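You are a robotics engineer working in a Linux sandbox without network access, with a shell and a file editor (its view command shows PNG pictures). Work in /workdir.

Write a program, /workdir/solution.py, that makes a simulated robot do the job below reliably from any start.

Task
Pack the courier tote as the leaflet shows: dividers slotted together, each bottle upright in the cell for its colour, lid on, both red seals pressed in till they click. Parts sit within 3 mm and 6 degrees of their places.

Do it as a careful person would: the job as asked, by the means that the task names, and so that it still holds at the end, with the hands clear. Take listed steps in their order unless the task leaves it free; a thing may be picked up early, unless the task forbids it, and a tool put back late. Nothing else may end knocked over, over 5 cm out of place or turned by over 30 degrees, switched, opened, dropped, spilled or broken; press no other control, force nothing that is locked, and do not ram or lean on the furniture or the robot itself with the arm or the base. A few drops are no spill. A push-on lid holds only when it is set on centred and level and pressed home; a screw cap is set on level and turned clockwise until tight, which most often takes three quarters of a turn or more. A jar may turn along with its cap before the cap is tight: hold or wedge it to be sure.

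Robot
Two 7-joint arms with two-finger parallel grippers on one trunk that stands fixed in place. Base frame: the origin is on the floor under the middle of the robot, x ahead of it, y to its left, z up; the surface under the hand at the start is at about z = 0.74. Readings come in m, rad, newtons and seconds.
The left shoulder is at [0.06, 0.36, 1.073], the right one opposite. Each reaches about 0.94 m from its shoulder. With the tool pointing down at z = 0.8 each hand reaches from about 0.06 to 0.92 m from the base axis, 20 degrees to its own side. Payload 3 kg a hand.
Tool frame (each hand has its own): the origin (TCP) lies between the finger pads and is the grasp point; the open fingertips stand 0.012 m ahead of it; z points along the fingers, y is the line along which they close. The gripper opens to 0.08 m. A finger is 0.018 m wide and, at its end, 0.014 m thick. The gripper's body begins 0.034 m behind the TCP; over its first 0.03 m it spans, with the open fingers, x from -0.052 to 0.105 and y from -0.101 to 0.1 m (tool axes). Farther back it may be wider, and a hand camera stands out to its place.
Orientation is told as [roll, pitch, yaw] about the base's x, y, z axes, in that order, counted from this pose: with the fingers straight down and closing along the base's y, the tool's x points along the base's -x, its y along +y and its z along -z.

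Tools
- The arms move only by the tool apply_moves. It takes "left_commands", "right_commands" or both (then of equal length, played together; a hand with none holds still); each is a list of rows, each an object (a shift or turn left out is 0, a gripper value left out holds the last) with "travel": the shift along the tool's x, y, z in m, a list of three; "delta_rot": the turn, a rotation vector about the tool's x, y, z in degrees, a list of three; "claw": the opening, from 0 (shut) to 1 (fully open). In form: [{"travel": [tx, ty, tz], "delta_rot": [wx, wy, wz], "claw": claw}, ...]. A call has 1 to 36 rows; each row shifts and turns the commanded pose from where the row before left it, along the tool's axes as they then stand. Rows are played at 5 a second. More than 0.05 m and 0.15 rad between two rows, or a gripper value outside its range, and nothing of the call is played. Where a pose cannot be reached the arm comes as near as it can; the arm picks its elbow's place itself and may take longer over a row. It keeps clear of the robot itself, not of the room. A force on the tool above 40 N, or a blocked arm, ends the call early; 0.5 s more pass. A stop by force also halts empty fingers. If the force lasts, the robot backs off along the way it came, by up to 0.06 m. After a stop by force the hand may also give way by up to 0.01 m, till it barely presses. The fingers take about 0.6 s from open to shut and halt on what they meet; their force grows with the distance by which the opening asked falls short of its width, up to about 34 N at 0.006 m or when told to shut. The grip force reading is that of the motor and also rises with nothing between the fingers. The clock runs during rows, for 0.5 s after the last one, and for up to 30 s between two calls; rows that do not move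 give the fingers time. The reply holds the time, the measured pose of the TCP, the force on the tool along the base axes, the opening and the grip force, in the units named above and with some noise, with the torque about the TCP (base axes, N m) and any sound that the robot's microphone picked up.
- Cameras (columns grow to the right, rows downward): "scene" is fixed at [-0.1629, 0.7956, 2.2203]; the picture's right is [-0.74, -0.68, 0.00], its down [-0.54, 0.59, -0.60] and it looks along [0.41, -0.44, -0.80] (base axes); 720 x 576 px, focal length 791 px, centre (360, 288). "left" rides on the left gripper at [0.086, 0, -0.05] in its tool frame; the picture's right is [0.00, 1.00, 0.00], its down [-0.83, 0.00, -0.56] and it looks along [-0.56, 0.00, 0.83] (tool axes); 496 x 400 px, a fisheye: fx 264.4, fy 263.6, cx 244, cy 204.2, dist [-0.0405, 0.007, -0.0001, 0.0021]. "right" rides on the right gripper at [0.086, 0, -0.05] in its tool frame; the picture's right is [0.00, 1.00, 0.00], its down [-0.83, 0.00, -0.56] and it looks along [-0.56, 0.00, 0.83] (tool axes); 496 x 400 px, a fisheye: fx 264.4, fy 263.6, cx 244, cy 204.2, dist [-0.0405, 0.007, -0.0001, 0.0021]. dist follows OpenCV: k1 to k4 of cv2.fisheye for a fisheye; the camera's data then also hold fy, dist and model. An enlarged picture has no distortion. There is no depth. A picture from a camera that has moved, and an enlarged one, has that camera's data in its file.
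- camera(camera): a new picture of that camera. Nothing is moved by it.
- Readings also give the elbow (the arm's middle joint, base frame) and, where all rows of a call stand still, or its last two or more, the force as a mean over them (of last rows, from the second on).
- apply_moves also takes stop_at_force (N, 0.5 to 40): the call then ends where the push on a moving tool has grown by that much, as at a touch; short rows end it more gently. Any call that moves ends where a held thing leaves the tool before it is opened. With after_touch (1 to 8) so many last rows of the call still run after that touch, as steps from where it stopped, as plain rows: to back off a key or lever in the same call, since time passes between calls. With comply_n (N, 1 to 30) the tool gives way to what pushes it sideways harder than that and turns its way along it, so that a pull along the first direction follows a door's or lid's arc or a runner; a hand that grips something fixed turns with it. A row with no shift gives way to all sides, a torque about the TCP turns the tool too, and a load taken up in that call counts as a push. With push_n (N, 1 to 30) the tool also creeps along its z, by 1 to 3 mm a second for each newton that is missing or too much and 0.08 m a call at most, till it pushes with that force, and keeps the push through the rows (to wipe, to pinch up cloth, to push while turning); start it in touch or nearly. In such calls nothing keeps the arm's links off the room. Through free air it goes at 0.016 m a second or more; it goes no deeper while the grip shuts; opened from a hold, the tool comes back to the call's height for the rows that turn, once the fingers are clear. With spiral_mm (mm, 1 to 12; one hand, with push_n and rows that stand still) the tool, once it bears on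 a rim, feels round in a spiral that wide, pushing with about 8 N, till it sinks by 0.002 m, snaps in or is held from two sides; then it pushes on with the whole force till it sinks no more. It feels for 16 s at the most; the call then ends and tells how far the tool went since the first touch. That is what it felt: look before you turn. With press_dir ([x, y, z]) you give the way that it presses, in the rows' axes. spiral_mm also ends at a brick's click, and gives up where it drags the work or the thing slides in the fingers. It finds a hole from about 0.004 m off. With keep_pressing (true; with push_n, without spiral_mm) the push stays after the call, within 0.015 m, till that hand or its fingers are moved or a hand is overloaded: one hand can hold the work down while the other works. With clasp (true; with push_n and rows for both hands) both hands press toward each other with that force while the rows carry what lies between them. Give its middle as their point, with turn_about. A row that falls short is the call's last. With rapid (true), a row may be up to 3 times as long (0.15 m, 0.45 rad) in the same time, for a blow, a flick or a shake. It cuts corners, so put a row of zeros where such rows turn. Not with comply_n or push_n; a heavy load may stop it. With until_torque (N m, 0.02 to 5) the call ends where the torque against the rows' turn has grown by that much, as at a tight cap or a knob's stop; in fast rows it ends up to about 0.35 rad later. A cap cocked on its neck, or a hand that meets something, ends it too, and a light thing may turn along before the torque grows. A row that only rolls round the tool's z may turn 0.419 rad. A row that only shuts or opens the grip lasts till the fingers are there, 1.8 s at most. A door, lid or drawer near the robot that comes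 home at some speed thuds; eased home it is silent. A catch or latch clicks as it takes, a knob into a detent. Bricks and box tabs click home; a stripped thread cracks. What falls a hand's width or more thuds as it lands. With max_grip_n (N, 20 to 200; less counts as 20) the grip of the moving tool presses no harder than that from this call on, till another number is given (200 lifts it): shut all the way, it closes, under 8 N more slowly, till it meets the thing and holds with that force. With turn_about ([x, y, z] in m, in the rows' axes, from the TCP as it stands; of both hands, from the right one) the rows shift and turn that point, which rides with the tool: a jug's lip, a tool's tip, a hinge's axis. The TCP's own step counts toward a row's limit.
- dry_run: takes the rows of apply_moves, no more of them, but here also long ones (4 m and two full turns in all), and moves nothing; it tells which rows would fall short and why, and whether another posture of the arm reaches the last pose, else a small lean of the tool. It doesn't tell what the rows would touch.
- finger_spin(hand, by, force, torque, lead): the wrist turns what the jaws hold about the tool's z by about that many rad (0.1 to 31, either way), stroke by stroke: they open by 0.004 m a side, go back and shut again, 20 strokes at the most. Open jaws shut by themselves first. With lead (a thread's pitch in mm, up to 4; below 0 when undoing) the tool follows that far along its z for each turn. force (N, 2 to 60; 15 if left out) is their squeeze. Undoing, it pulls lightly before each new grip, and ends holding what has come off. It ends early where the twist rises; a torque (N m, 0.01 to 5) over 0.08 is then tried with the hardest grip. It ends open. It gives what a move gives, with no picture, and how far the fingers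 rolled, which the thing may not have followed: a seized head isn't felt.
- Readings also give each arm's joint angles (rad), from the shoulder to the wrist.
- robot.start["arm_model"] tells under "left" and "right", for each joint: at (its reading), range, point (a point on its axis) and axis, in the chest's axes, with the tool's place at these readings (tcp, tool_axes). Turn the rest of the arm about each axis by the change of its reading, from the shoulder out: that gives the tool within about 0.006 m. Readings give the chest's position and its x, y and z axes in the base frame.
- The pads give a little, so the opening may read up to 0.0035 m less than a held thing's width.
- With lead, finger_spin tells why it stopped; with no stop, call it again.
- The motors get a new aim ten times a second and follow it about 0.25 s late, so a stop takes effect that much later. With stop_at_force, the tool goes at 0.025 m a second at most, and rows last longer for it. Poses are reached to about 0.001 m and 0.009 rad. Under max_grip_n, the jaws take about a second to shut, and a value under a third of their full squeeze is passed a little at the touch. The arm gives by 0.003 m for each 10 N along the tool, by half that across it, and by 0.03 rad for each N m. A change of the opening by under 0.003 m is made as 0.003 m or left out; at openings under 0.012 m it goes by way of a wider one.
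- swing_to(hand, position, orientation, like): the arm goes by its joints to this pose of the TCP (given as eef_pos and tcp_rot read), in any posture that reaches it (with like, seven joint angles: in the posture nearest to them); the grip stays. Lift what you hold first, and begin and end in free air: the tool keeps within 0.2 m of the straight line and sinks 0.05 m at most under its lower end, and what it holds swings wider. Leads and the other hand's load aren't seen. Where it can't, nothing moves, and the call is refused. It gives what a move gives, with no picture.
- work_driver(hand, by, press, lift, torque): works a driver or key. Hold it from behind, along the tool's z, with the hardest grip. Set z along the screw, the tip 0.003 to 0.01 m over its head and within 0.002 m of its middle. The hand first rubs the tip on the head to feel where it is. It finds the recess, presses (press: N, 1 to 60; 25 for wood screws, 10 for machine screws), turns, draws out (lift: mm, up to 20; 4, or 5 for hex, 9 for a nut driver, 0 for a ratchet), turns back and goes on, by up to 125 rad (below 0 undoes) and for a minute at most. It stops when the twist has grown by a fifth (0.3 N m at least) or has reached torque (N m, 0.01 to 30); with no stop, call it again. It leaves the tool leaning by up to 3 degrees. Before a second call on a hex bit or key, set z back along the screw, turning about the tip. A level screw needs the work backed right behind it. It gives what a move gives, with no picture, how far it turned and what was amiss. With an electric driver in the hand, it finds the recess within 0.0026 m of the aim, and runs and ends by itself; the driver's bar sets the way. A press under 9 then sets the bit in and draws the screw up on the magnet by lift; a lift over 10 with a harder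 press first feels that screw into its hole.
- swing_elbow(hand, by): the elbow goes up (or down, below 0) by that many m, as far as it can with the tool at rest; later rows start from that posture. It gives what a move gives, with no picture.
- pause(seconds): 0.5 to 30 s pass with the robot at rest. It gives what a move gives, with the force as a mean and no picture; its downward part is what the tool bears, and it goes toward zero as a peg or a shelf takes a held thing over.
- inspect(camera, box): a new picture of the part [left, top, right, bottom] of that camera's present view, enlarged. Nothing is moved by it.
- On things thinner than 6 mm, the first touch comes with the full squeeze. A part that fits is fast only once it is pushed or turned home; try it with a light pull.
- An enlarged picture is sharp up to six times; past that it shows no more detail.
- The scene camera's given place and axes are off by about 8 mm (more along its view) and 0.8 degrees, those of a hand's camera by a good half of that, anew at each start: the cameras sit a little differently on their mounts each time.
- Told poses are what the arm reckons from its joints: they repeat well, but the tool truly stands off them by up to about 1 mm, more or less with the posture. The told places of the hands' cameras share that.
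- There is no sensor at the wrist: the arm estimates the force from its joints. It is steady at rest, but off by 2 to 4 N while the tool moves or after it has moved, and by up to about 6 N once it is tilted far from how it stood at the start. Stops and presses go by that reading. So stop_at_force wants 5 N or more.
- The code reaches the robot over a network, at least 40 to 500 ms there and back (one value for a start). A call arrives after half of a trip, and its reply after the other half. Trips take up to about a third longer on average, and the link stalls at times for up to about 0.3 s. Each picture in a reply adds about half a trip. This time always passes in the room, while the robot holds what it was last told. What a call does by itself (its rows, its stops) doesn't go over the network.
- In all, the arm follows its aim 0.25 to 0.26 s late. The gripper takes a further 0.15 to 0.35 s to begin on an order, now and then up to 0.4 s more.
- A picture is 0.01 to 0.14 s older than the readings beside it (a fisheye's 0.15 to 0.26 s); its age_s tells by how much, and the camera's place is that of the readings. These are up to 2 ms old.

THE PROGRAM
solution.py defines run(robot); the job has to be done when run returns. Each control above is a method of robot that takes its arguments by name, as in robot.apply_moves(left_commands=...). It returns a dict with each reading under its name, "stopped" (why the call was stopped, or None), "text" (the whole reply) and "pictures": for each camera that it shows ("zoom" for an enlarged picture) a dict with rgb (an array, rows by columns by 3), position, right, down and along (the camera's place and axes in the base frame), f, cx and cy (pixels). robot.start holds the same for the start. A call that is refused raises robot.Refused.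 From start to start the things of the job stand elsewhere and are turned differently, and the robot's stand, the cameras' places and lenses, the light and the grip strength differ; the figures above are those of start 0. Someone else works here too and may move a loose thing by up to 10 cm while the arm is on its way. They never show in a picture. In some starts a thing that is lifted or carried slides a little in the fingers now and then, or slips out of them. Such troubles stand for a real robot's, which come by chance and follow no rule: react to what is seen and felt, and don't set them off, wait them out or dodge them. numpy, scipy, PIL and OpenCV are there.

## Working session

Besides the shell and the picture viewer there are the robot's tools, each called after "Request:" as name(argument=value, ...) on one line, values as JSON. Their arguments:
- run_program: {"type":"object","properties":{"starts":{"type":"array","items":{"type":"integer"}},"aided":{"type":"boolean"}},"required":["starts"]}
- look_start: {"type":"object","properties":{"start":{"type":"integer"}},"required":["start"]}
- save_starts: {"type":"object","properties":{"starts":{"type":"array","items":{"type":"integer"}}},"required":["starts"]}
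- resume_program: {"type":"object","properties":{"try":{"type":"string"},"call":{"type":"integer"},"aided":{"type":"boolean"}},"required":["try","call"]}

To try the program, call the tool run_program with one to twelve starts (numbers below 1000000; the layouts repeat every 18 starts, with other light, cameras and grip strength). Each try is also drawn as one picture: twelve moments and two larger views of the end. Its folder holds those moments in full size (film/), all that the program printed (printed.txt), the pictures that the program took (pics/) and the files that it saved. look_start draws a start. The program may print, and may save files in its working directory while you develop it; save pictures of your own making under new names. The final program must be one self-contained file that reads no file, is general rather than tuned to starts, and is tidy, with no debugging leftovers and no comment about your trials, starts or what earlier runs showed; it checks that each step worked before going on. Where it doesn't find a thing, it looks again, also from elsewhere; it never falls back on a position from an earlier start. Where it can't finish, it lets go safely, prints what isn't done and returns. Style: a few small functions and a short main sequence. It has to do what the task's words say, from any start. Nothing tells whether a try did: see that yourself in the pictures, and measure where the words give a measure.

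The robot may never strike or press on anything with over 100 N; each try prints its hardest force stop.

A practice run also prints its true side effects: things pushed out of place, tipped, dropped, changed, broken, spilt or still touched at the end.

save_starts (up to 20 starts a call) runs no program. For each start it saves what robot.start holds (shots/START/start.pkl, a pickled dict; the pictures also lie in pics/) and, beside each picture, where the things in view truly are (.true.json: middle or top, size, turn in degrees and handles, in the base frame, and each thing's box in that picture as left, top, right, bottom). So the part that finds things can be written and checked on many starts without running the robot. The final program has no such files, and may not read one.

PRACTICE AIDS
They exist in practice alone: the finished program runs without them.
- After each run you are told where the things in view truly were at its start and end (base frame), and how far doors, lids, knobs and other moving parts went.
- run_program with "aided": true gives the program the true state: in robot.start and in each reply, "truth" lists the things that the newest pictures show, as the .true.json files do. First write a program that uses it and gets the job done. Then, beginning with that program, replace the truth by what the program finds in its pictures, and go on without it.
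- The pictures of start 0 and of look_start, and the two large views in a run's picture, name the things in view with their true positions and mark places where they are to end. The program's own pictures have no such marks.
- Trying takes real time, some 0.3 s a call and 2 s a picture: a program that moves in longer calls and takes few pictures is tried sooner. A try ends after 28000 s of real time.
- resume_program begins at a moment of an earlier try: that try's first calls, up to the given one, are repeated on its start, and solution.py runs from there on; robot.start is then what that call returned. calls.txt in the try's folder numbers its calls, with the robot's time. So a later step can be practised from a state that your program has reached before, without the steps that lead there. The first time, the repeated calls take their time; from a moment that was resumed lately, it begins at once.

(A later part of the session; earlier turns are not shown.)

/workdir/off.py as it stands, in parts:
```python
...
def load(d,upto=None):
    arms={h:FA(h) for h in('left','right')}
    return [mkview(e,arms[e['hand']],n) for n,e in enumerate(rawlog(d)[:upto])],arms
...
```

Request:
run_program(starts=[116,117,118,119,120,121,122,123,124,125,126,127])

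```text
start 116: the program ran to its end; ended at 915 s after 607 calls; force stops 0; side effects: none; picture: runs/031_start116/film.png
truly, at the start (base frame, m): courier tote middle [0.509, -0.095, 0.789], turned -17.0 degrees; long divider middle [0.697, 0.299, 0.775], turned -95.0 degrees; short divider middle [0.566, 0.31, 0.775], turned -95.0 degrees; short divider middle [0.609, 0.306, 0.775], turned -95.0 degrees; short divider middle [0.653, 0.302, 0.775], turned -95.0 degrees; green bottle middle [0.627, -0.332, 0.783], turned -142.0 degrees; green bottle middle [0.666, -0.253, 0.783], turned 164.0 degrees; orange bottle middle [0.506, -0.399, 0.783], turned 86.0 degrees; orange bottle middle [0.502, -0.266, 0.783], turned 160.0 degrees; purple bottle middle [0.851, -0.276, 0.783], turned -24.0 degrees; purple bottle middle [0.741, -0.322, 0.783], turned -155.0 degrees; pink bottle middle [0.611, -0.418, 0.783], turned 142.0 degrees; pink bottle middle [0.663, 0.046, 0.783], turned 22.0 degrees; tote lid middle [0.801, -0.039, 0.753], turned -74.0 degrees; red seal middle [0.559, 0.14, 0.748], turned -119.0 degrees; red seal middle [0.652, 0.124, 0.748], turned 6.0 degrees
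truly, at the end (base frame, m): courier tote middle [0.509, -0.098, 0.789], turned -16.0 degrees; long divider middle [0.51, -0.097, 0.774], turned -16.0 degrees; short divider middle [0.461, -0.083, 0.774], turned -106.0 degrees; short divider middle [0.509, -0.097, 0.774], turned -106.0 degrees; short divider middle [0.557, -0.111, 0.774], turned -106.0 degrees; green bottle middle [0.43, -0.1, 0.787], turned -113.0 degrees; green bottle middle [0.588, -0.094, 0.787], turned -167.0 degrees; orange bottle middle [0.477, -0.114, 0.787], turned -126.0 degrees; purple bottle middle [0.527, -0.129, 0.787], turned 50.0 degrees; purple bottle middle [0.493, -0.066, 0.787], turned -81.0 degrees; pink bottle middle [0.573, -0.143, 0.787], turned -99.0 degrees; pink bottle middle [0.445, -0.053, 0.787], turned 81.0 degrees; tote lid middle [0.51, -0.098, 0.845], turned -16.0 degrees; red seal middle [0.618, -0.129, 0.839], turned 74.0 degrees; red seal middle [0.401, -0.066, 0.839], turned 59.0 degrees; scanner battery middle [0.51, 0.7, 0.746], turned -87.0 degrees
Starting this step over: the views of the tote do not agree.
Starting this step over: the views of the tote do not agree.
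The tote is packed and sealed.

start 117: the program ran to its end; ended at 1200 s after 769 calls; force stops 0; side effects: none; picture: runs/031_start117/film.png
truly, at the start (base frame, m): courier tote middle [0.618, 0.031, 0.789], turned -90.0 degrees; long divider middle [0.58, 0.343, 0.775], turned -53.0 degrees; short divider middle [0.475, 0.264, 0.775], turned -53.0 degrees; short divider middle [0.51, 0.291, 0.775], turned -53.0 degrees; short divider middle [0.545, 0.317, 0.775], turned -53.0 degrees; green bottle middle [0.784, -0.296, 0.783], turned 158.0 degrees; green bottle middle [0.625, -0.208, 0.783], turned 33.0 degrees; orange bottle middle [0.48, -0.023, 0.783], turned 0.0 degrees; orange bottle middle [0.561, -0.283, 0.783], turned 49.0 degrees; purple bottle middle [0.613, -0.358, 0.783], turned -37.0 degrees; purple bottle middle [0.656, -0.28, 0.783], turned -176.0 degrees; pink bottle middle [0.536, -0.156, 0.783], turned 167.0 degrees; pink bottle middle [0.709, -0.21, 0.783], turned 171.0 degrees; tote lid middle [0.757, 0.056, 0.753], turned -89.0 degrees; red seal middle [0.529, 0.109, 0.748], turned -143.0 degrees; red seal middle [0.781, 0.27, 0.748], turned 63.0 degrees
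truly, at the end (base frame, m): courier tote middle [0.619, 0.031, 0.789], turned -90.0 degrees; long divider middle [0.619, 0.032, 0.774], turned -90.0 degrees; short divider middle [0.476, 0.265, 0.775], turned -53.0 degrees; short divider middle [0.621, 0.029, 0.851], turned -1.0 degrees; short divider middle [0.619, -0.018, 0.774], turned 0.0 degrees; green bottle middle [0.784, -0.296, 0.783], turned 158.0 degrees; green bottle middle [0.625, -0.208, 0.783], turned 33.0 degrees; orange bottle middle [0.48, -0.023, 0.783], turned 0.0 degrees; orange bottle middle [0.561, -0.283, 0.783], turned 49.0 degrees; purple bottle middle [0.613, -0.358, 0.783], turned -37.0 degrees; purple bottle middle [0.656, -0.28, 0.783], turned -176.0 degrees; pink bottle middle [0.536, -0.156, 0.783], turned 167.0 degrees; pink bottle middle [0.709, -0.21, 0.783], turned 171.0 degrees; tote lid middle [0.757, 0.056, 0.753], turned -89.0 degrees; red seal middle [0.529, 0.109, 0.748], turned -143.0 degrees; red seal middle [0.781, 0.27, 0.748], turned 63.0 degrees
Starting this step over: the part slipped out of the fingers.
Starting this step over: the fingers missed the short divider.
Starting this step over: the fingers missed the short divider.
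Starting this step over: the fingers missed the short divider.
Starting this step over: the fingers missed the short divider.
Starting this step over: the fingers missed the short divider.
Starting this step over: the fingers missed the short divider.
Starting this step over: the fingers missed the short divider.
Starting this step over: the fingers missed the short divider.
Starting this step over: the fingers missed the short divider.
Starting this step over: the fingers missed the short divider.
Starting this step over: the fingers missed the short divider.
Not done: divider, divider, bottle, bottle, bottle, bottle, bottle, bottle, bottle, bottle, check of the cells, lid, seal, seal

start 118: the program ran to its end; ended at 1029 s after 544 calls; force stops 0; side effects: none; picture: runs/031_start118/film.png
truly, at the start (base frame, m): courier tote middle [0.52, 0.056, 0.789], turned 156.0 degrees; long divider middle [0.771, 0.339, 0.775], turned -86.0 degrees; short divider middle [0.64, 0.331, 0.775], turned -86.0 degrees; short divider middle [0.683, 0.334, 0.775], turned -86.0 degrees; short divider middle [0.727, 0.336, 0.775], turned -86.0 degrees; green bottle middle [0.619, -0.346, 0.783], turned 127.0 degrees; green bottle middle [0.503, -0.319, 0.783], turned -117.0 degrees; orange bottle middle [0.71, -0.257, 0.783], turned 35.0 degrees; orange bottle middle [0.451, -0.084, 0.783], turned 27.0 degrees; purple bottle middle [0.518, -0.104, 0.783], turned 98.0 degrees; purple bottle middle [0.782, -0.139, 0.783], turned 75.0 degrees; pink bottle middle [0.553, -0.192, 0.783], turned -178.0 degrees; pink bottle middle [0.808, -0.207, 0.783], turned 71.0 degrees; tote lid middle [0.775, 0.057, 0.753], turned 98.0 degrees; red seal middle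 [0.576, 0.442, 0.748], turned -3.0 degrees; red seal middle [0.555, 0.194, 0.748], turned -61.0 degrees
truly, at the end (base frame, m): courier tote middle [0.526, 0.054, 0.789], turned 156.0 degrees; long divider middle [0.526, 0.054, 0.774], turned -24.0 degrees; short divider middle [0.481, 0.074, 0.774], turned -114.0 degrees; short divider middle [0.525, 0.053, 0.774], turned -114.0 degrees; short divider middle [0.571, 0.033, 0.774], turned -114.0 degrees; green bottle middle [0.447, 0.061, 0.787], turned 149.0 degrees; green bottle middle [0.606, 0.047, 0.787], turned 159.0 degrees; orange bottle middle [0.494, 0.04, 0.787], turned 101.0 degrees; orange bottle middle [0.558, 0.066, 0.787], turned 64.0 degrees; purple bottle middle [0.514, 0.086, 0.787], turned 134.0 degrees; purple bottle middle [0.539, 0.02, 0.787], turned 126.0 degrees; pink bottle middle [0.467, 0.106, 0.787], turned -96.0 degrees; pink bottle middle [0.584, 0.001, 0.787], turned 62.0 degrees; tote lid middle [0.526, 0.053, 0.845], turned 156.0 degrees; red seal middle [0.422, 0.099, 0.839], turned 44.0 degrees; red seal middle [0.629, 0.008, 0.839], turned -59.0 degrees
The tote is packed and sealed.

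start 119: the program ran to its end; ended at 1074 s after 578 calls; force stops 0; side effects: none; picture: runs/031_start119/film.png
truly, at the start (base frame, m): courier tote middle [0.424, -0.002, 0.789], turned -30.0 degrees; long divider middle [0.672, 0.25, 0.775], turned -90.0 degrees; short divider middle [0.54, 0.25, 0.775], turned -90.0 degrees; short divider middle [0.584, 0.25, 0.775], turned -90.0 degrees; short divider middle [0.628, 0.25, 0.775], turned -90.0 degrees; green bottle middle [0.568, -0.193, 0.783], turned 48.0 degrees; green bottle middle [0.61, -0.416, 0.783], turned -7.0 degrees; orange bottle middle [0.629, 0.002, 0.783], turned 91.0 degrees; orange bottle middle [0.775, -0.359, 0.783], turned 165.0 degrees; purple bottle middle [0.761, -0.2, 0.783], turned -129.0 degrees; purple bottle middle [0.673, -0.278, 0.783], turned 63.0 degrees; pink bottle middle [0.401, -0.178, 0.783], turned -98.0 degrees; pink bottle middle [0.489, -0.33, 0.783], turned -44.0 degrees; tote lid middle [0.755, -0.03, 0.753], turned -90.0 degrees; red seal middle [0.704, 0.373, 0.748], turned -109.0 degrees; red seal middle [0.449, 0.196, 0.748], turned 91.0 degrees
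truly, at the end (base frame, m): courier tote middle [0.424, -0.003, 0.789], turned -30.0 degrees; tote lid middle [0.424, -0.003, 0.845], turned -30.0 degrees; red seal middle [0.327, 0.054, 0.839], turned -70.0 degrees; red seal middle [0.522, -0.061, 0.839], turned -100.0 degrees; scanner battery middle [0.46, 0.65, 0.746], turned -87.0 degrees; scanner battery middle [0.548, 0.65, 0.746], turned -90.0 degrees; green bush middle [0.55, -0.54, 0.746], turned -90.0 degrees; unwinder base middle [0.61, -0.7, 0.795], turned -90.0 degrees; scanner battery middle [0.65, 0.685, 0.746], turned -91.0 degrees; grey platter middle [0.66, -0.51, 0.754], turned -90.0 degrees; guide spool middle [0.56, -0.86, 0.766], turned -90.0 degrees
Starting this step over: the seal is not where it was.
The tote is packed and sealed.

start 120: the program ran to its end; ended at 1115 s after 567 calls; force stops 0; side effects: none; picture: runs/031_start120/film.png
truly, at the start (base frame, m): courier tote middle [0.678, 0.151, 0.789], turned -93.0 degrees; long divider middle [0.76, 0.413, 0.775], turned -98.0 degrees; short divider middle [0.629, 0.431, 0.775], turned -98.0 degrees; short divider middle [0.673, 0.425, 0.775], turned -98.0 degrees; short divider middle [0.716, 0.419, 0.775], turned -98.0 degrees; green bottle middle [0.574, -0.303, 0.783], turned -168.0 degrees; green bottle middle [0.769, -0.139, 0.783], turned 84.0 degrees; orange bottle middle [0.435, -0.115, 0.783], turned -79.0 degrees; orange bottle middle [0.542, 0.213, 0.783], turned 117.0 degrees; purple bottle middle [0.57, -0.16, 0.783], turned -135.0 degrees; purple bottle middle [0.849, -0.178, 0.783], turned 54.0 degrees; pink bottle middle [0.624, -0.082, 0.783], turned 120.0 degrees; pink bottle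 middle [0.543, 0.065, 0.783], turned 78.0 degrees; tote lid middle [0.817, 0.114, 0.753], turned -91.0 degrees; red seal middle [0.462, 0.254, 0.748], turned -113.0 degrees; red seal middle [0.495, 0.325, 0.748], turned -174.0 degrees
truly, at the end (base frame, m): courier tote middle [0.678, 0.15, 0.789], turned -93.0 degrees; long divider middle [0.678, 0.15, 0.774], turned -93.0 degrees; short divider middle [0.681, 0.2, 0.774], turned -3.0 degrees; short divider middle [0.678, 0.15, 0.774], turned -3.0 degrees; short divider middle [0.676, 0.101, 0.774], turned -3.0 degrees; green bottle middle [0.657, 0.226, 0.787], turned 9.0 degrees; green bottle middle [0.698, 0.075, 0.787], turned 172.0 degrees; orange bottle middle [0.702, 0.125, 0.787], turned 64.0 degrees; orange bottle middle [0.654, 0.177, 0.787], turned -124.0 degrees; purple bottle middle [0.704, 0.174, 0.787], turned 12.0 degrees; purple bottle middle [0.652, 0.126, 0.787], turned 37.0 degrees; pink bottle middle [0.706, 0.223, 0.787], turned 117.0 degrees; pink bottle middle [0.65, 0.077, 0.787], turned 75.0 degrees; tote lid middle [0.678, 0.15, 0.845], turned 87.0 degrees; red seal middle [0.684, 0.263, 0.839], turned 88.0 degrees; red seal middle [0.672, 0.038, 0.839], turned -77.0 degrees
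Starting this step over: the part slipped out of the fingers.
The tote is packed and sealed.

start 121: the program ran to its end; ended at 1656 s after 972 calls; force stops 0; side effects: none; picture: runs/031_start121/film.png
truly, at the start (base frame, m): courier tote middle [0.67, 0.101, 0.789], turned -89.0 degrees; long divider middle [0.64, 0.356, 0.775], turned -96.0 degrees; short divider middle [0.508, 0.369, 0.775], turned -96.0 degrees; short divider middle [0.552, 0.365, 0.775], turned -96.0 degrees; short divider middle [0.596, 0.36, 0.775], turned -96.0 degrees; green bottle middle [0.422, -0.026, 0.783], turned 126.0 degrees; green bottle middle [0.458, -0.286, 0.783], turned 123.0 degrees; orange bottle middle [0.531, 0.045, 0.783], turned -12.0 degrees; orange bottle middle [0.58, -0.297, 0.783], turned -171.0 degrees; purple bottle middle [0.821, -0.151, 0.783], turned -56.0 degrees; purple bottle middle [0.677, -0.249, 0.783], turned -121.0 degrees; pink bottle middle [0.675, -0.146, 0.783], turned 99.0 degrees; pink bottle middle [0.493, -0.09, 0.783], turned -14.0 degrees; tote lid middle [0.806, 0.125, 0.753], turned -83.0 degrees; red seal middle [0.578, 0.179, 0.748], turned -152.0 degrees; red seal middle [0.587, 0.511, 0.748], turned -158.0 degrees
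truly, at the end (base frame, m): courier tote middle [0.67, 0.1, 0.789], turned -89.0 degrees; long divider middle [0.67, 0.1, 0.774], turned -89.0 degrees; short divider middle [0.67, 0.15, 0.774], turned 2.0 degrees; short divider middle [0.67, 0.1, 0.774], turned 1.0 degrees; short divider middle [0.672, 0.05, 0.774], turned 1.0 degrees; green bottle middle [0.643, 0.175, 0.787], turned -146.0 degrees; green bottle middle [0.697, 0.026, 0.787], turned -92.0 degrees; orange bottle middle [0.696, 0.076, 0.787], turned 107.0 degrees; orange bottle middle [0.646, 0.124, 0.787], turned -154.0 degrees; purple bottle middle [0.646, 0.075, 0.787], turned -54.0 degrees; purple bottle middle [0.695, 0.126, 0.787], turned -105.0 degrees; pink bottle middle [0.693, 0.175, 0.787], turned 95.0 degrees; pink bottle middle [0.648, 0.025, 0.787], turned 98.0 degrees; tote lid middle [0.67, 0.1, 0.845], turned 91.0 degrees; red seal middle [0.667, 0.213, 0.839], turned 90.0 degrees; red seal middle [0.673, -0.013, 0.839], turned -93.0 degrees
Starting this step over: the part slipped out of the fingers.
Starting this step over: the part slipped out of the fingers.
Starting this step over: the part slipped out of the fingers.
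Starting this step over: the part slipped out of the fingers.
Starting this step over: the part slipped out of the fingers.
The tote is packed and sealed.

start 122: the program ran to its end; ended at 1016 s after 562 calls; force stops 0; side effects: none; picture: runs/031_start122/film.png
truly, at the start (base frame, m): courier tote middle [0.701, 0.059, 0.789], turned -96.0 degrees; long divider middle [0.774, 0.319, 0.775], turned -109.0 degrees; short divider middle [0.649, 0.362, 0.775], turned -109.0 degrees; short divider middle [0.691, 0.348, 0.775], turned -109.0 degrees; short divider middle [0.733, 0.334, 0.775], turned -109.0 degrees; green bottle middle [0.71, -0.15, 0.783], turned 26.0 degrees; green bottle middle [0.793, -0.326, 0.783], turned 92.0 degrees; orange bottle middle [0.528, -0.245, 0.783], turned 146.0 degrees; orange bottle middle [0.57, -0.025, 0.783], turned 140.0 degrees; purple bottle middle [0.79, -0.132, 0.783], turned -24.0 degrees; purple bottle middle [0.795, -0.227, 0.783], turned -175.0 degrees; pink bottle middle [0.631, -0.13, 0.783], turned -79.0 degrees; pink bottle middle [0.607, -0.229, 0.783], turned -171.0 degrees; tote lid middle [0.853, 0.053, 0.753], turned -96.0 degrees; red seal middle [0.853, 0.292, 0.748], turned -132.0 degrees; red seal middle [0.6, 0.141, 0.748], turned 85.0 degrees
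truly, at the end (base frame, m): courier tote middle [0.703, 0.06, 0.789], turned -96.0 degrees; long divider middle [0.702, 0.06, 0.774], turned -96.0 degrees; short divider middle [0.708, 0.11, 0.774], turned -6.0 degrees; short divider middle [0.703, 0.06, 0.774], turned -6.0 degrees; short divider middle [0.698, 0.011, 0.774], turned -6.0 degrees; green bottle middle [0.719, -0.016, 0.787], turned 140.0 degrees; green bottle middle [0.686, 0.138, 0.787], turned -153.0 degrees; orange bottle middle [0.681, 0.088, 0.787], turned -71.0 degrees; orange bottle middle [0.726, 0.034, 0.787], turned -91.0 degrees; purple bottle middle [0.73, 0.083, 0.787], turned -30.0 degrees; purple bottle middle [0.675, 0.039, 0.787], turned -167.0 degrees; pink bottle middle [0.735, 0.132, 0.787], turned -70.0 degrees; pink bottle middle [0.67, -0.011, 0.787], turned -132.0 degrees; tote lid middle [0.703, 0.06, 0.845], turned -96.0 degrees; red seal middle [0.714, 0.173, 0.839], turned 72.0 degrees; red seal middle [0.691, -0.052, 0.839], turned -62.0 degrees
The tote is packed and sealed.

start 123: the program ran to its end; ended at 1283 s after 766 calls; force stops 0; side effects: none; picture: runs/031_start123/film.png
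truly, at the start (base frame, m): courier tote middle [0.63, 0.055, 0.789], turned -91.0 degrees; long divider middle [0.712, 0.389, 0.775], turned -82.0 degrees; short divider middle [0.582, 0.372, 0.775], turned -82.0 degrees; short divider middle [0.625, 0.377, 0.775], turned -82.0 degrees; short divider middle [0.669, 0.383, 0.775], turned -82.0 degrees; green bottle middle [0.735, -0.09, 0.783], turned -79.0 degrees; green bottle middle [0.488, -0.207, 0.783], turned -136.0 degrees; orange bottle middle [0.415, -0.069, 0.783], turned -135.0 degrees; orange bottle middle [0.506, 0.125, 0.783], turned -169.0 degrees; purple bottle middle [0.611, -0.213, 0.783], turned -153.0 degrees; purple bottle middle [0.7, -0.181, 0.783], turned -116.0 degrees; pink bottle middle [0.67, -0.292, 0.783], turned -32.0 degrees; pink bottle middle [0.578, -0.31, 0.783], turned 34.0 degrees; tote lid middle [0.753, 0.107, 0.753], turned -89.0 degrees; red seal middle [0.45, 0.174, 0.748], turned -35.0 degrees; red seal middle [0.474, 0.076, 0.748], turned 4.0 degrees
truly, at the end (base frame, m): courier tote middle [0.635, 0.053, 0.789], turned -92.0 degrees; tote lid middle [0.635, 0.053, 0.845], turned 88.0 degrees; red seal middle [0.632, -0.06, 0.839], turned 112.0 degrees; red seal middle [0.638, 0.166, 0.839], turned 75.0 degrees; scanner battery middle [0.46, 0.75, 0.746], turned -87.0 degrees; guide spool middle [0.56, -0.76, 0.766], turned -90.0 degrees; unwinder base middle [0.61, -0.6, 0.795], turned -90.0 degrees; green bush middle [0.55, -0.44, 0.746], turned -90.0 degrees; scanner battery middle [0.548, 0.75, 0.746], turned -90.0 degrees; narrow label roll middle [0.67, -0.78, 0.76], turned -90.0 degrees; scanner battery middle [0.65, 0.785, 0.746], turned -91.0 degrees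; grey platter middle [0.66, -0.41, 0.754], turned -90.0 degrees; red brake ring middle [0.73, -0.65, 0.745], turned -90.0 degrees; slotted block middle [0.652, 0.361, 0.753], turned -82.0 degrees
Starting this step over: the part slipped out of the fingers.
Starting this step over: the part slipped out of the fingers.
Starting this step over: the part slipped out of the fingers.
The tote is packed and sealed.

start 124: the program ran to its end; ended at 984 s after 543 calls; force stops 0; side effects: none; picture: runs/031_start124/film.png
truly, at the start (base frame, m): courier tote middle [0.611, 0.151, 0.789], turned -97.0 degrees; long divider middle [0.713, 0.423, 0.775], turned -79.0 degrees; short divider middle [0.584, 0.398, 0.775], turned -79.0 degrees; short divider middle [0.627, 0.406, 0.775], turned -79.0 degrees; short divider middle [0.67, 0.415, 0.775], turned -79.0 degrees; green bottle middle [0.659, -0.067, 0.783], turned 100.0 degrees; green bottle middle [0.649, -0.141, 0.783], turned -47.0 degrees; orange bottle middle [0.794, -0.142, 0.783], turned 96.0 degrees; orange bottle middle [0.432, 0.172, 0.783], turned -93.0 degrees; purple bottle middle [0.491, 0.139, 0.783], turned 170.0 degrees; purple bottle middle [0.522, -0.116, 0.783], turned -53.0 degrees; pink bottle middle [0.485, 0.047, 0.783], turned -124.0 degrees; pink bottle middle [0.542, -0.2, 0.783], turned -162.0 degrees; tote lid middle [0.755, 0.12, 0.753], turned -90.0 degrees; red seal middle [0.755, 0.381, 0.748], turned -5.0 degrees; red seal middle [0.828, 0.159, 0.748], turned 97.0 degrees
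truly, at the end (base frame, m): courier tote middle [0.616, 0.152, 0.789], turned -97.0 degrees; long divider middle [0.616, 0.152, 0.774], turned -97.0 degrees; short divider middle [0.622, 0.201, 0.774], turned -7.0 degrees; short divider middle [0.616, 0.152, 0.774], turned -7.0 degrees; short divider middle [0.61, 0.103, 0.774], turned -7.0 degrees; green bottle middle [0.634, 0.074, 0.787], turned -177.0 degrees; green bottle middle [0.601, 0.23, 0.787], turned 52.0 degrees; orange bottle middle [0.595, 0.181, 0.787], turned 89.0 degrees; orange bottle middle [0.638, 0.125, 0.787], turned -39.0 degrees; purple bottle middle [0.589, 0.131, 0.787], turned -76.0 degrees; purple bottle middle [0.645, 0.173, 0.787], turned 90.0 degrees; pink bottle middle [0.583, 0.08, 0.787], turned -116.0 degrees; pink bottle middle [0.65, 0.224, 0.787], turned -153.0 degrees; tote lid middle [0.617, 0.153, 0.845], turned 83.0 degrees; red seal middle [0.603, 0.04, 0.839], turned 179.0 degrees; red seal middle [0.629, 0.264, 0.839], turned -155.0 degrees
The tote is packed and sealed.

start 125: the program ran to its end; ended at 1455 s after 778 calls; force stops 0; side effects: none; picture: runs/031_start125/film.png
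truly, at the start (base frame, m): courier tote middle [0.577, -0.025, 0.789], turned 177.0 degrees; long divider middle [0.744, 0.337, 0.775], turned -89.0 degrees; short divider middle [0.612, 0.335, 0.775], turned -89.0 degrees; short divider middle [0.656, 0.336, 0.775], turned -89.0 degrees; short divider middle [0.7, 0.336, 0.775], turned -89.0 degrees; green bottle middle [0.767, -0.221, 0.783], turned -57.0 degrees; green bottle middle [0.863, -0.273, 0.783], turned -18.0 degrees; orange bottle middle [0.621, -0.313, 0.783], turned 165.0 degrees; orange bottle middle [0.698, 0.196, 0.783], turned 7.0 degrees; purple bottle middle [0.837, -0.138, 0.783], turned 155.0 degrees; purple bottle middle [0.685, 0.097, 0.783], turned 78.0 degrees; pink bottle middle [0.611, -0.156, 0.783], turned 33.0 degrees; pink bottle middle [0.709, -0.31, 0.783], turned 10.0 degrees; tote lid middle [0.849, 0.029, 0.753], turned -87.0 degrees; red seal middle [0.537, 0.184, 0.748], turned 87.0 degrees; red seal middle [0.814, 0.37, 0.748], turned -45.0 degrees
truly, at the end (base frame, m): courier tote middle [0.577, -0.026, 0.789], turned 177.0 degrees; long divider middle [0.578, -0.026, 0.774], turned -3.0 degrees; short divider middle [0.56, 0.283, 0.752], turned -97.0 degrees; short divider middle [0.577, -0.026, 0.774], turned -93.0 degrees; short divider middle [0.627, -0.029, 0.774], turned -93.0 degrees; green bottle middle [0.767, -0.221, 0.783], turned -57.0 degrees; green bottle middle [0.863, -0.273, 0.783], turned -18.0 degrees; orange bottle middle [0.621, -0.313, 0.783], turned 165.0 degrees; orange bottle middle [0.698, 0.196, 0.783], turned 7.0 degrees; purple bottle middle [0.837, -0.138, 0.783], turned 155.0 degrees; purple bottle middle [0.685, 0.097, 0.783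], turned 78.0 degrees; pink bottle middle [0.611, -0.156, 0.783], turned 33.0 degrees; pink bottle middle [0.709, -0.31, 0.783], turned 10.0 degrees; tote lid middle [0.849, 0.029, 0.753], turned -87.0 degrees; red seal middle [0.537, 0.184, 0.748], turned 87.0 degrees; red seal middle [0.814, 0.37, 0.748], turned -45.0 degrees
Starting this step over: the part slipped out of the fingers.
Starting this step over: the fingers missed the short divider.
Starting this step over: the fingers missed the short divider.
Starting this step over: the fingers missed the short divider.
Starting this step over: the fingers missed the short divider.
Starting this step over: the fingers missed the short divider.
Starting this step over: the fingers missed the short divider.
Starting this step over: the fingers missed the short divider.
Starting this step over: the fingers missed the short divider.
Starting this step over: the fingers missed the short divider.
Starting this step over: the fingers missed the short divider.
Starting this step over: the fingers missed the short divider.
Not done: divider, bottle, bottle, bottle, bottle, bottle, bottle, bottle, bottle, check of the cells, lid, seal, seal

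start 126: the program ran to its end; ended at 1092 s after 553 calls; force stops 0; side effects: none; picture: runs/031_start126/film.png
truly, at the start (base frame, m): courier tote middle [0.504, 0.058, 0.789], turned 124.0 degrees; long divider middle [0.7, 0.357, 0.775], turned -91.0 degrees; short divider middle [0.568, 0.359, 0.775], turned -91.0 degrees; short divider middle [0.612, 0.359, 0.775], turned -91.0 degrees; short divider middle [0.656, 0.358, 0.775], turned -91.0 degrees; green bottle middle [0.761, -0.162, 0.783], turned -43.0 degrees; green bottle middle [0.687, -0.119, 0.783], turned 79.0 degrees; orange bottle middle [0.46, -0.136, 0.783], turned 110.0 degrees; orange bottle middle [0.611, -0.15, 0.783], turned 118.0 degrees; purple bottle middle [0.537, -0.293, 0.783], turned 177.0 degrees; purple bottle middle [0.681, -0.051, 0.783], turned 117.0 degrees; pink bottle middle [0.645, -0.224, 0.783], turned 145.0 degrees; pink bottle middle [0.538, -0.195, 0.783], turned 147.0 degrees; tote lid middle [0.755, 0.12, 0.753], turned -90.0 degrees; red seal middle [0.742, 0.415, 0.748], turned -89.0 degrees; red seal middle [0.482, 0.365, 0.748], turned 134.0 degrees
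truly, at the end (base frame, m): courier tote middle [0.502, 0.055, 0.789], turned 125.0 degrees; long divider middle [0.503, 0.055, 0.774], turned -55.0 degrees; short divider middle [0.474, 0.096, 0.774], turned -145.0 degrees; short divider middle [0.502, 0.055, 0.774], turned -145.0 degrees; short divider middle [0.531, 0.014, 0.774], turned -145.0 degrees; green bottle middle [0.44, 0.102, 0.787], turned 113.0 degrees; green bottle middle [0.566, 0.008, 0.787], turned -126.0 degrees; orange bottle middle [0.537, 0.049, 0.787], turned 115.0 degrees; orange bottle middle [0.468, 0.061, 0.787], turned 138.0 degrees; purple bottle middle [0.495, 0.02, 0.787], turned -148.0 degrees; purple bottle middle [0.508, 0.09, 0.787], turned 122.0 degrees; pink bottle middle [0.525, -0.021, 0.787], turned -135.0 degrees; pink bottle middle [0.479, 0.13, 0.787], turned -163.0 degrees; tote lid middle [0.502, 0.055, 0.845], turned -55.0 degrees; red seal middle [0.438, 0.148, 0.839], turned 66.0 degrees; red seal middle [0.567, -0.038, 0.839], turned -64.0 degrees
The tote is packed and sealed.

start 127: the program ran to its end; ended at 863 s after 520 calls; force stops 0; side effects: none; picture: runs/031_start127/film.png
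truly, at the start (base frame, m): courier tote middle [0.608, -0.04, 0.789], turned 103.0 degrees; long divider middle [0.583, 0.222, 0.775], turned -105.0 degrees; short divider middle [0.455, 0.256, 0.775], turned -105.0 degrees; short divider middle [0.498, 0.245, 0.775], turned -105.0 degrees; short divider middle [0.54, 0.233, 0.775], turned -105.0 degrees; green bottle middle [0.817, -0.341, 0.783], turned 121.0 degrees; green bottle middle [0.783, -0.243, 0.783], turned 61.0 degrees; orange bottle middle [0.518, -0.376, 0.783], turned -9.0 degrees; orange bottle middle [0.602, -0.232, 0.783], turned 149.0 degrees; purple bottle middle [0.417, -0.283, 0.783], turned 61.0 degrees; purple bottle middle [0.439, 0.022, 0.783], turned 94.0 degrees; pink bottle middle [0.697, -0.253, 0.783], turned -97.0 degrees; pink bottle middle [0.349, -0.083, 0.783], turned -97.0 degrees; tote lid middle [0.755, -0.03, 0.753], turned -90.0 degrees; red seal middle [0.714, 0.333, 0.748], turned 172.0 degrees; red seal middle [0.745, 0.159, 0.748], turned -84.0 degrees
truly, at the end (base frame, m): courier tote middle [0.608, -0.039, 0.789], turned 104.0 degrees; long divider middle [0.607, -0.039, 0.774], turned -76.0 degrees; short divider middle [0.596, 0.009, 0.774], turned -166.0 degrees; short divider middle [0.607, -0.039, 0.774], turned -166.0 degrees; short divider middle [0.62, -0.088, 0.774], turned -166.0 degrees; green bottle middle [0.567, 0.028, 0.787], turned -90.0 degrees; green bottle middle [0.65, -0.105, 0.787], turned -149.0 degrees; orange bottle middle [0.577, -0.021, 0.787], turned 5.0 degrees; orange bottle middle [0.638, -0.058, 0.787], turned 164.0 degrees; purple bottle middle [0.59, -0.07, 0.787], turned 76.0 degrees; purple bottle middle [0.626, -0.009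, 0.787], turned 63.0 degrees; pink bottle middle [0.614, 0.039, 0.787], turned -37.0 degrees; pink bottle middle [0.603, -0.118, 0.787], turned -68.0 degrees; tote lid middle [0.608, -0.039, 0.845], turned 104.0 degrees; red seal middle [0.58, 0.07, 0.839], turned 59.0 degrees; red seal middle [0.635, -0.149, 0.839], turned 171.0 degrees
The tote is packed and sealed.
```

```bash
cd /workdir && python3 - <<'E'
import glob,json,cv2,numpy as np,os
ims=[]
for run,tgt in (('031_start117',(0.62,0.03,0.85)),('031_start125',(0.56,0.283,0.75))):
    fs=sorted(glob.glob('runs/%s/pics/*.png'%run),key=lambda f:int(os.path.basename(f).split('_')[0]))
    c=[]
    for f in fs:
        n=int(os.path.basename(f).split('_')[0]); j=json.load(open(f[:-3]+'json'))
        if n<230 or n>420 or 'zoom' in f or 'scene' in f: continue
        d=np.subtract(tgt,j['position']); ang=np.degrees(np.arccos(d@j['along']/np.linalg.norm(d)))
        if ang<30: c.append((np.linalg.norm(d),f,j,d))
    c.sort(key=lambda t:t[0])
    for _,f,j,d in c[:6]:
        im=cv2.imread(f); x,y,z=d@j['right'],d@j['down'],d@j['along']; r=np.hypot(x,y); a=np.arctan2(r,z); u,v=j['cx']+j['f']*a*x/r,j['cy']+j['f']*a*y/r
        im=cv2.getRectSubPix(im,(150,130),(u,v)); im=cv2.resize(np.uint8(255*(im/255)**0.8),None,fx=3,fy=3,interpolation=cv2.INTER_CUBIC); cv2.putText(im,run[-3:]+' '+os.path.basename(f)[:-4],(3,14),0,0.5,(0,255,255)); ims.append(im)
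while len(ims)%3: ims.append(ims[0]*0)
cv2.imwrite('v/a.png',np.vstack([np.hstack(ims[k:k+3]) for k in range(0,len(ims),3)]))
E
for s in 117 125; do sed -n 60,215p runs/031_start$s/calls.txt | awk '{printf "%s:%s:%s ",$1,$2,substr($4,1,3)}' | grep -o "[0-9]*:[0-9.]*:dry.*" | sed 's/:app//g' | cut -c1-1500; done
```

```text
84:132.3:dry 85:135.3 86:136.5:pau 87:136.8:ins 88:138.2 89:140.7 90:142.5 91:143.7 92:144.7 93:146.3 94:147.7 95:150.3 96:151.5:pau 97:151.6:ins 98:154.2 99:156.0 100:157.6 101:160.2 102:161.8 103:163.0 104:164.8 105:167.7 106:168.9 107:171.3 108:175.2 109:175.4:dry 110:178.6 111:179.8:pau 112:179.9:ins 113:181.3 114:183.8 115:185.6 116:186.8 117:188.0 118:189.6 119:191.1 120:193.2 121:197.1 122:199.5 123:200.7:pau 124:200.8:cam 125:201.0:ins 126:203.3 127:204.5:pau 128:204.6:cam 129:204.8:ins 130:205.0:ins 131:207.7 132:208.9:pau 133:209.1:cam 134:210.9 135:212.1:pau 136:212.2:cam 137:212.5:ins 138:212.7:ins 139:216.0 140:217.2:pau 141:217.3:cam 142:217.6:ins 143:217.7:ins 144:221.2 145:223.6 146:225.2 147:226.4:pau 148:226.5:cam 149:226.8:ins 150:229.0 151:230.2:pau 152:230.3:cam 153:232.8 154:234.1:pau 155:234.2:cam 156:235.5 157:236.7:pau 158:236.8:cam 159:238.6 160:239.8:pau 161:239.9:cam 162:240.2:ins 163:243.4 164:244.7:pau 165:244.8:cam 166:248.1 167:249.3:pau 168:249.4:cam 169:249.7:ins 170:265.2:dry 171:269.6 172:270.9:pau 173:271.0:ins 174:272.8 175:275.3 176:276.9 177:278.1 178:279.3 179:280.5 180:283.8 181:286.2 182:287.4:pau 183:287.5:cam 184:287.7:ins 185:290.4 186:291.6:pau 187:291.7:cam 188:291.9:ins 189:294.6 190:295.9:pau 191:296.0:cam 192:296.2:ins 193:296.4:ins 194:298.2 195:299.4:pau 196:299.6:cam 197:299.8:ins 198:300.0:ins 199:304.7 200:305.9:pau 201:306.0:cam 202:306.2:ins 203:310.5 204:316.2:swi 205:318.7 206:320.1 207:321.4:pau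 208:321.5:cam 209:32
83:151.6:dry 84:155.0 85:156.4:pau 86:156.7:ins 87:158.3 88:160.9 89:162.9 90:164.3 91:165.8 92:167.6 93:169.2 94:172.4 95:173.8:pau 96:174.1:ins 97:176.9 98:178.7 99:180.6 100:183.4 101:185.4 102:186.8 103:188.8 104:192.4 105:193.8 106:196.5 107:200.7 108:201.0:dry 109:204.4 110:205.8:pau 111:206.1:ins 112:207.8 113:210.4 114:212.4 115:213.8 116:215.2 117:217.0 118:218.6 119:221.6 120:223.0:pau 121:223.3:ins 122:226.1 123:228.1 124:229.9 125:232.7 126:234.7 127:235.9 128:237.9 129:241.5 130:242.9 131:245.5 132:249.6 133:249.9:dry 134:253.5 135:254.9:pau 136:255.2:ins 137:256.8 138:259.5 139:261.3 140:262.7 141:264.1 142:265.9 143:267.5 144:269.0 145:272.4 146:275.0 147:276.4:pau 148:276.7:cam 149:279.2 150:280.7:pau 151:280.9:cam 152:284.1 153:285.5:pau 154:285.8:cam 155:286.3:ins 156:288.1 157:289.5:pau 158:289.8:cam 159:290.3:ins 160:293.7 161:295.1:pau 162:295.4:cam 163:299.0 164:300.4:pau 165:300.7:cam 166:306.5 167:307.9:pau 168:308.2:cam 169:308.7:ins 170:314.4 171:317.1 172:318.9 173:320.2:pau 174:320.5:cam 175:321.1:ins 176:323.4 177:324.8:pau 178:325.1:cam 179:327.7 180:329.1:pau 181:329.4:cam 182:329.9:ins 183:331.9 184:333.2:pau 185:333.6:cam 186:334.1:ins 187:337.6 188:339.1:pau 189:339.4:cam 190:357.6:dry 191:360.2 192:361.6:pau 193:361.9:ins 194:364.1 195:366.8 196:368.6 197:370.0 198:371.4 199:372.8 200:377.0 201:379.8 202:381.1:pau 203:381.4:cam 204:383.9 205:385.2:pau 206:385.6:cam 207:388.6 208:390.0:pau 209:390.2:cam 210:390.8:ins 211:392.6 212:393.9:pau 2
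```

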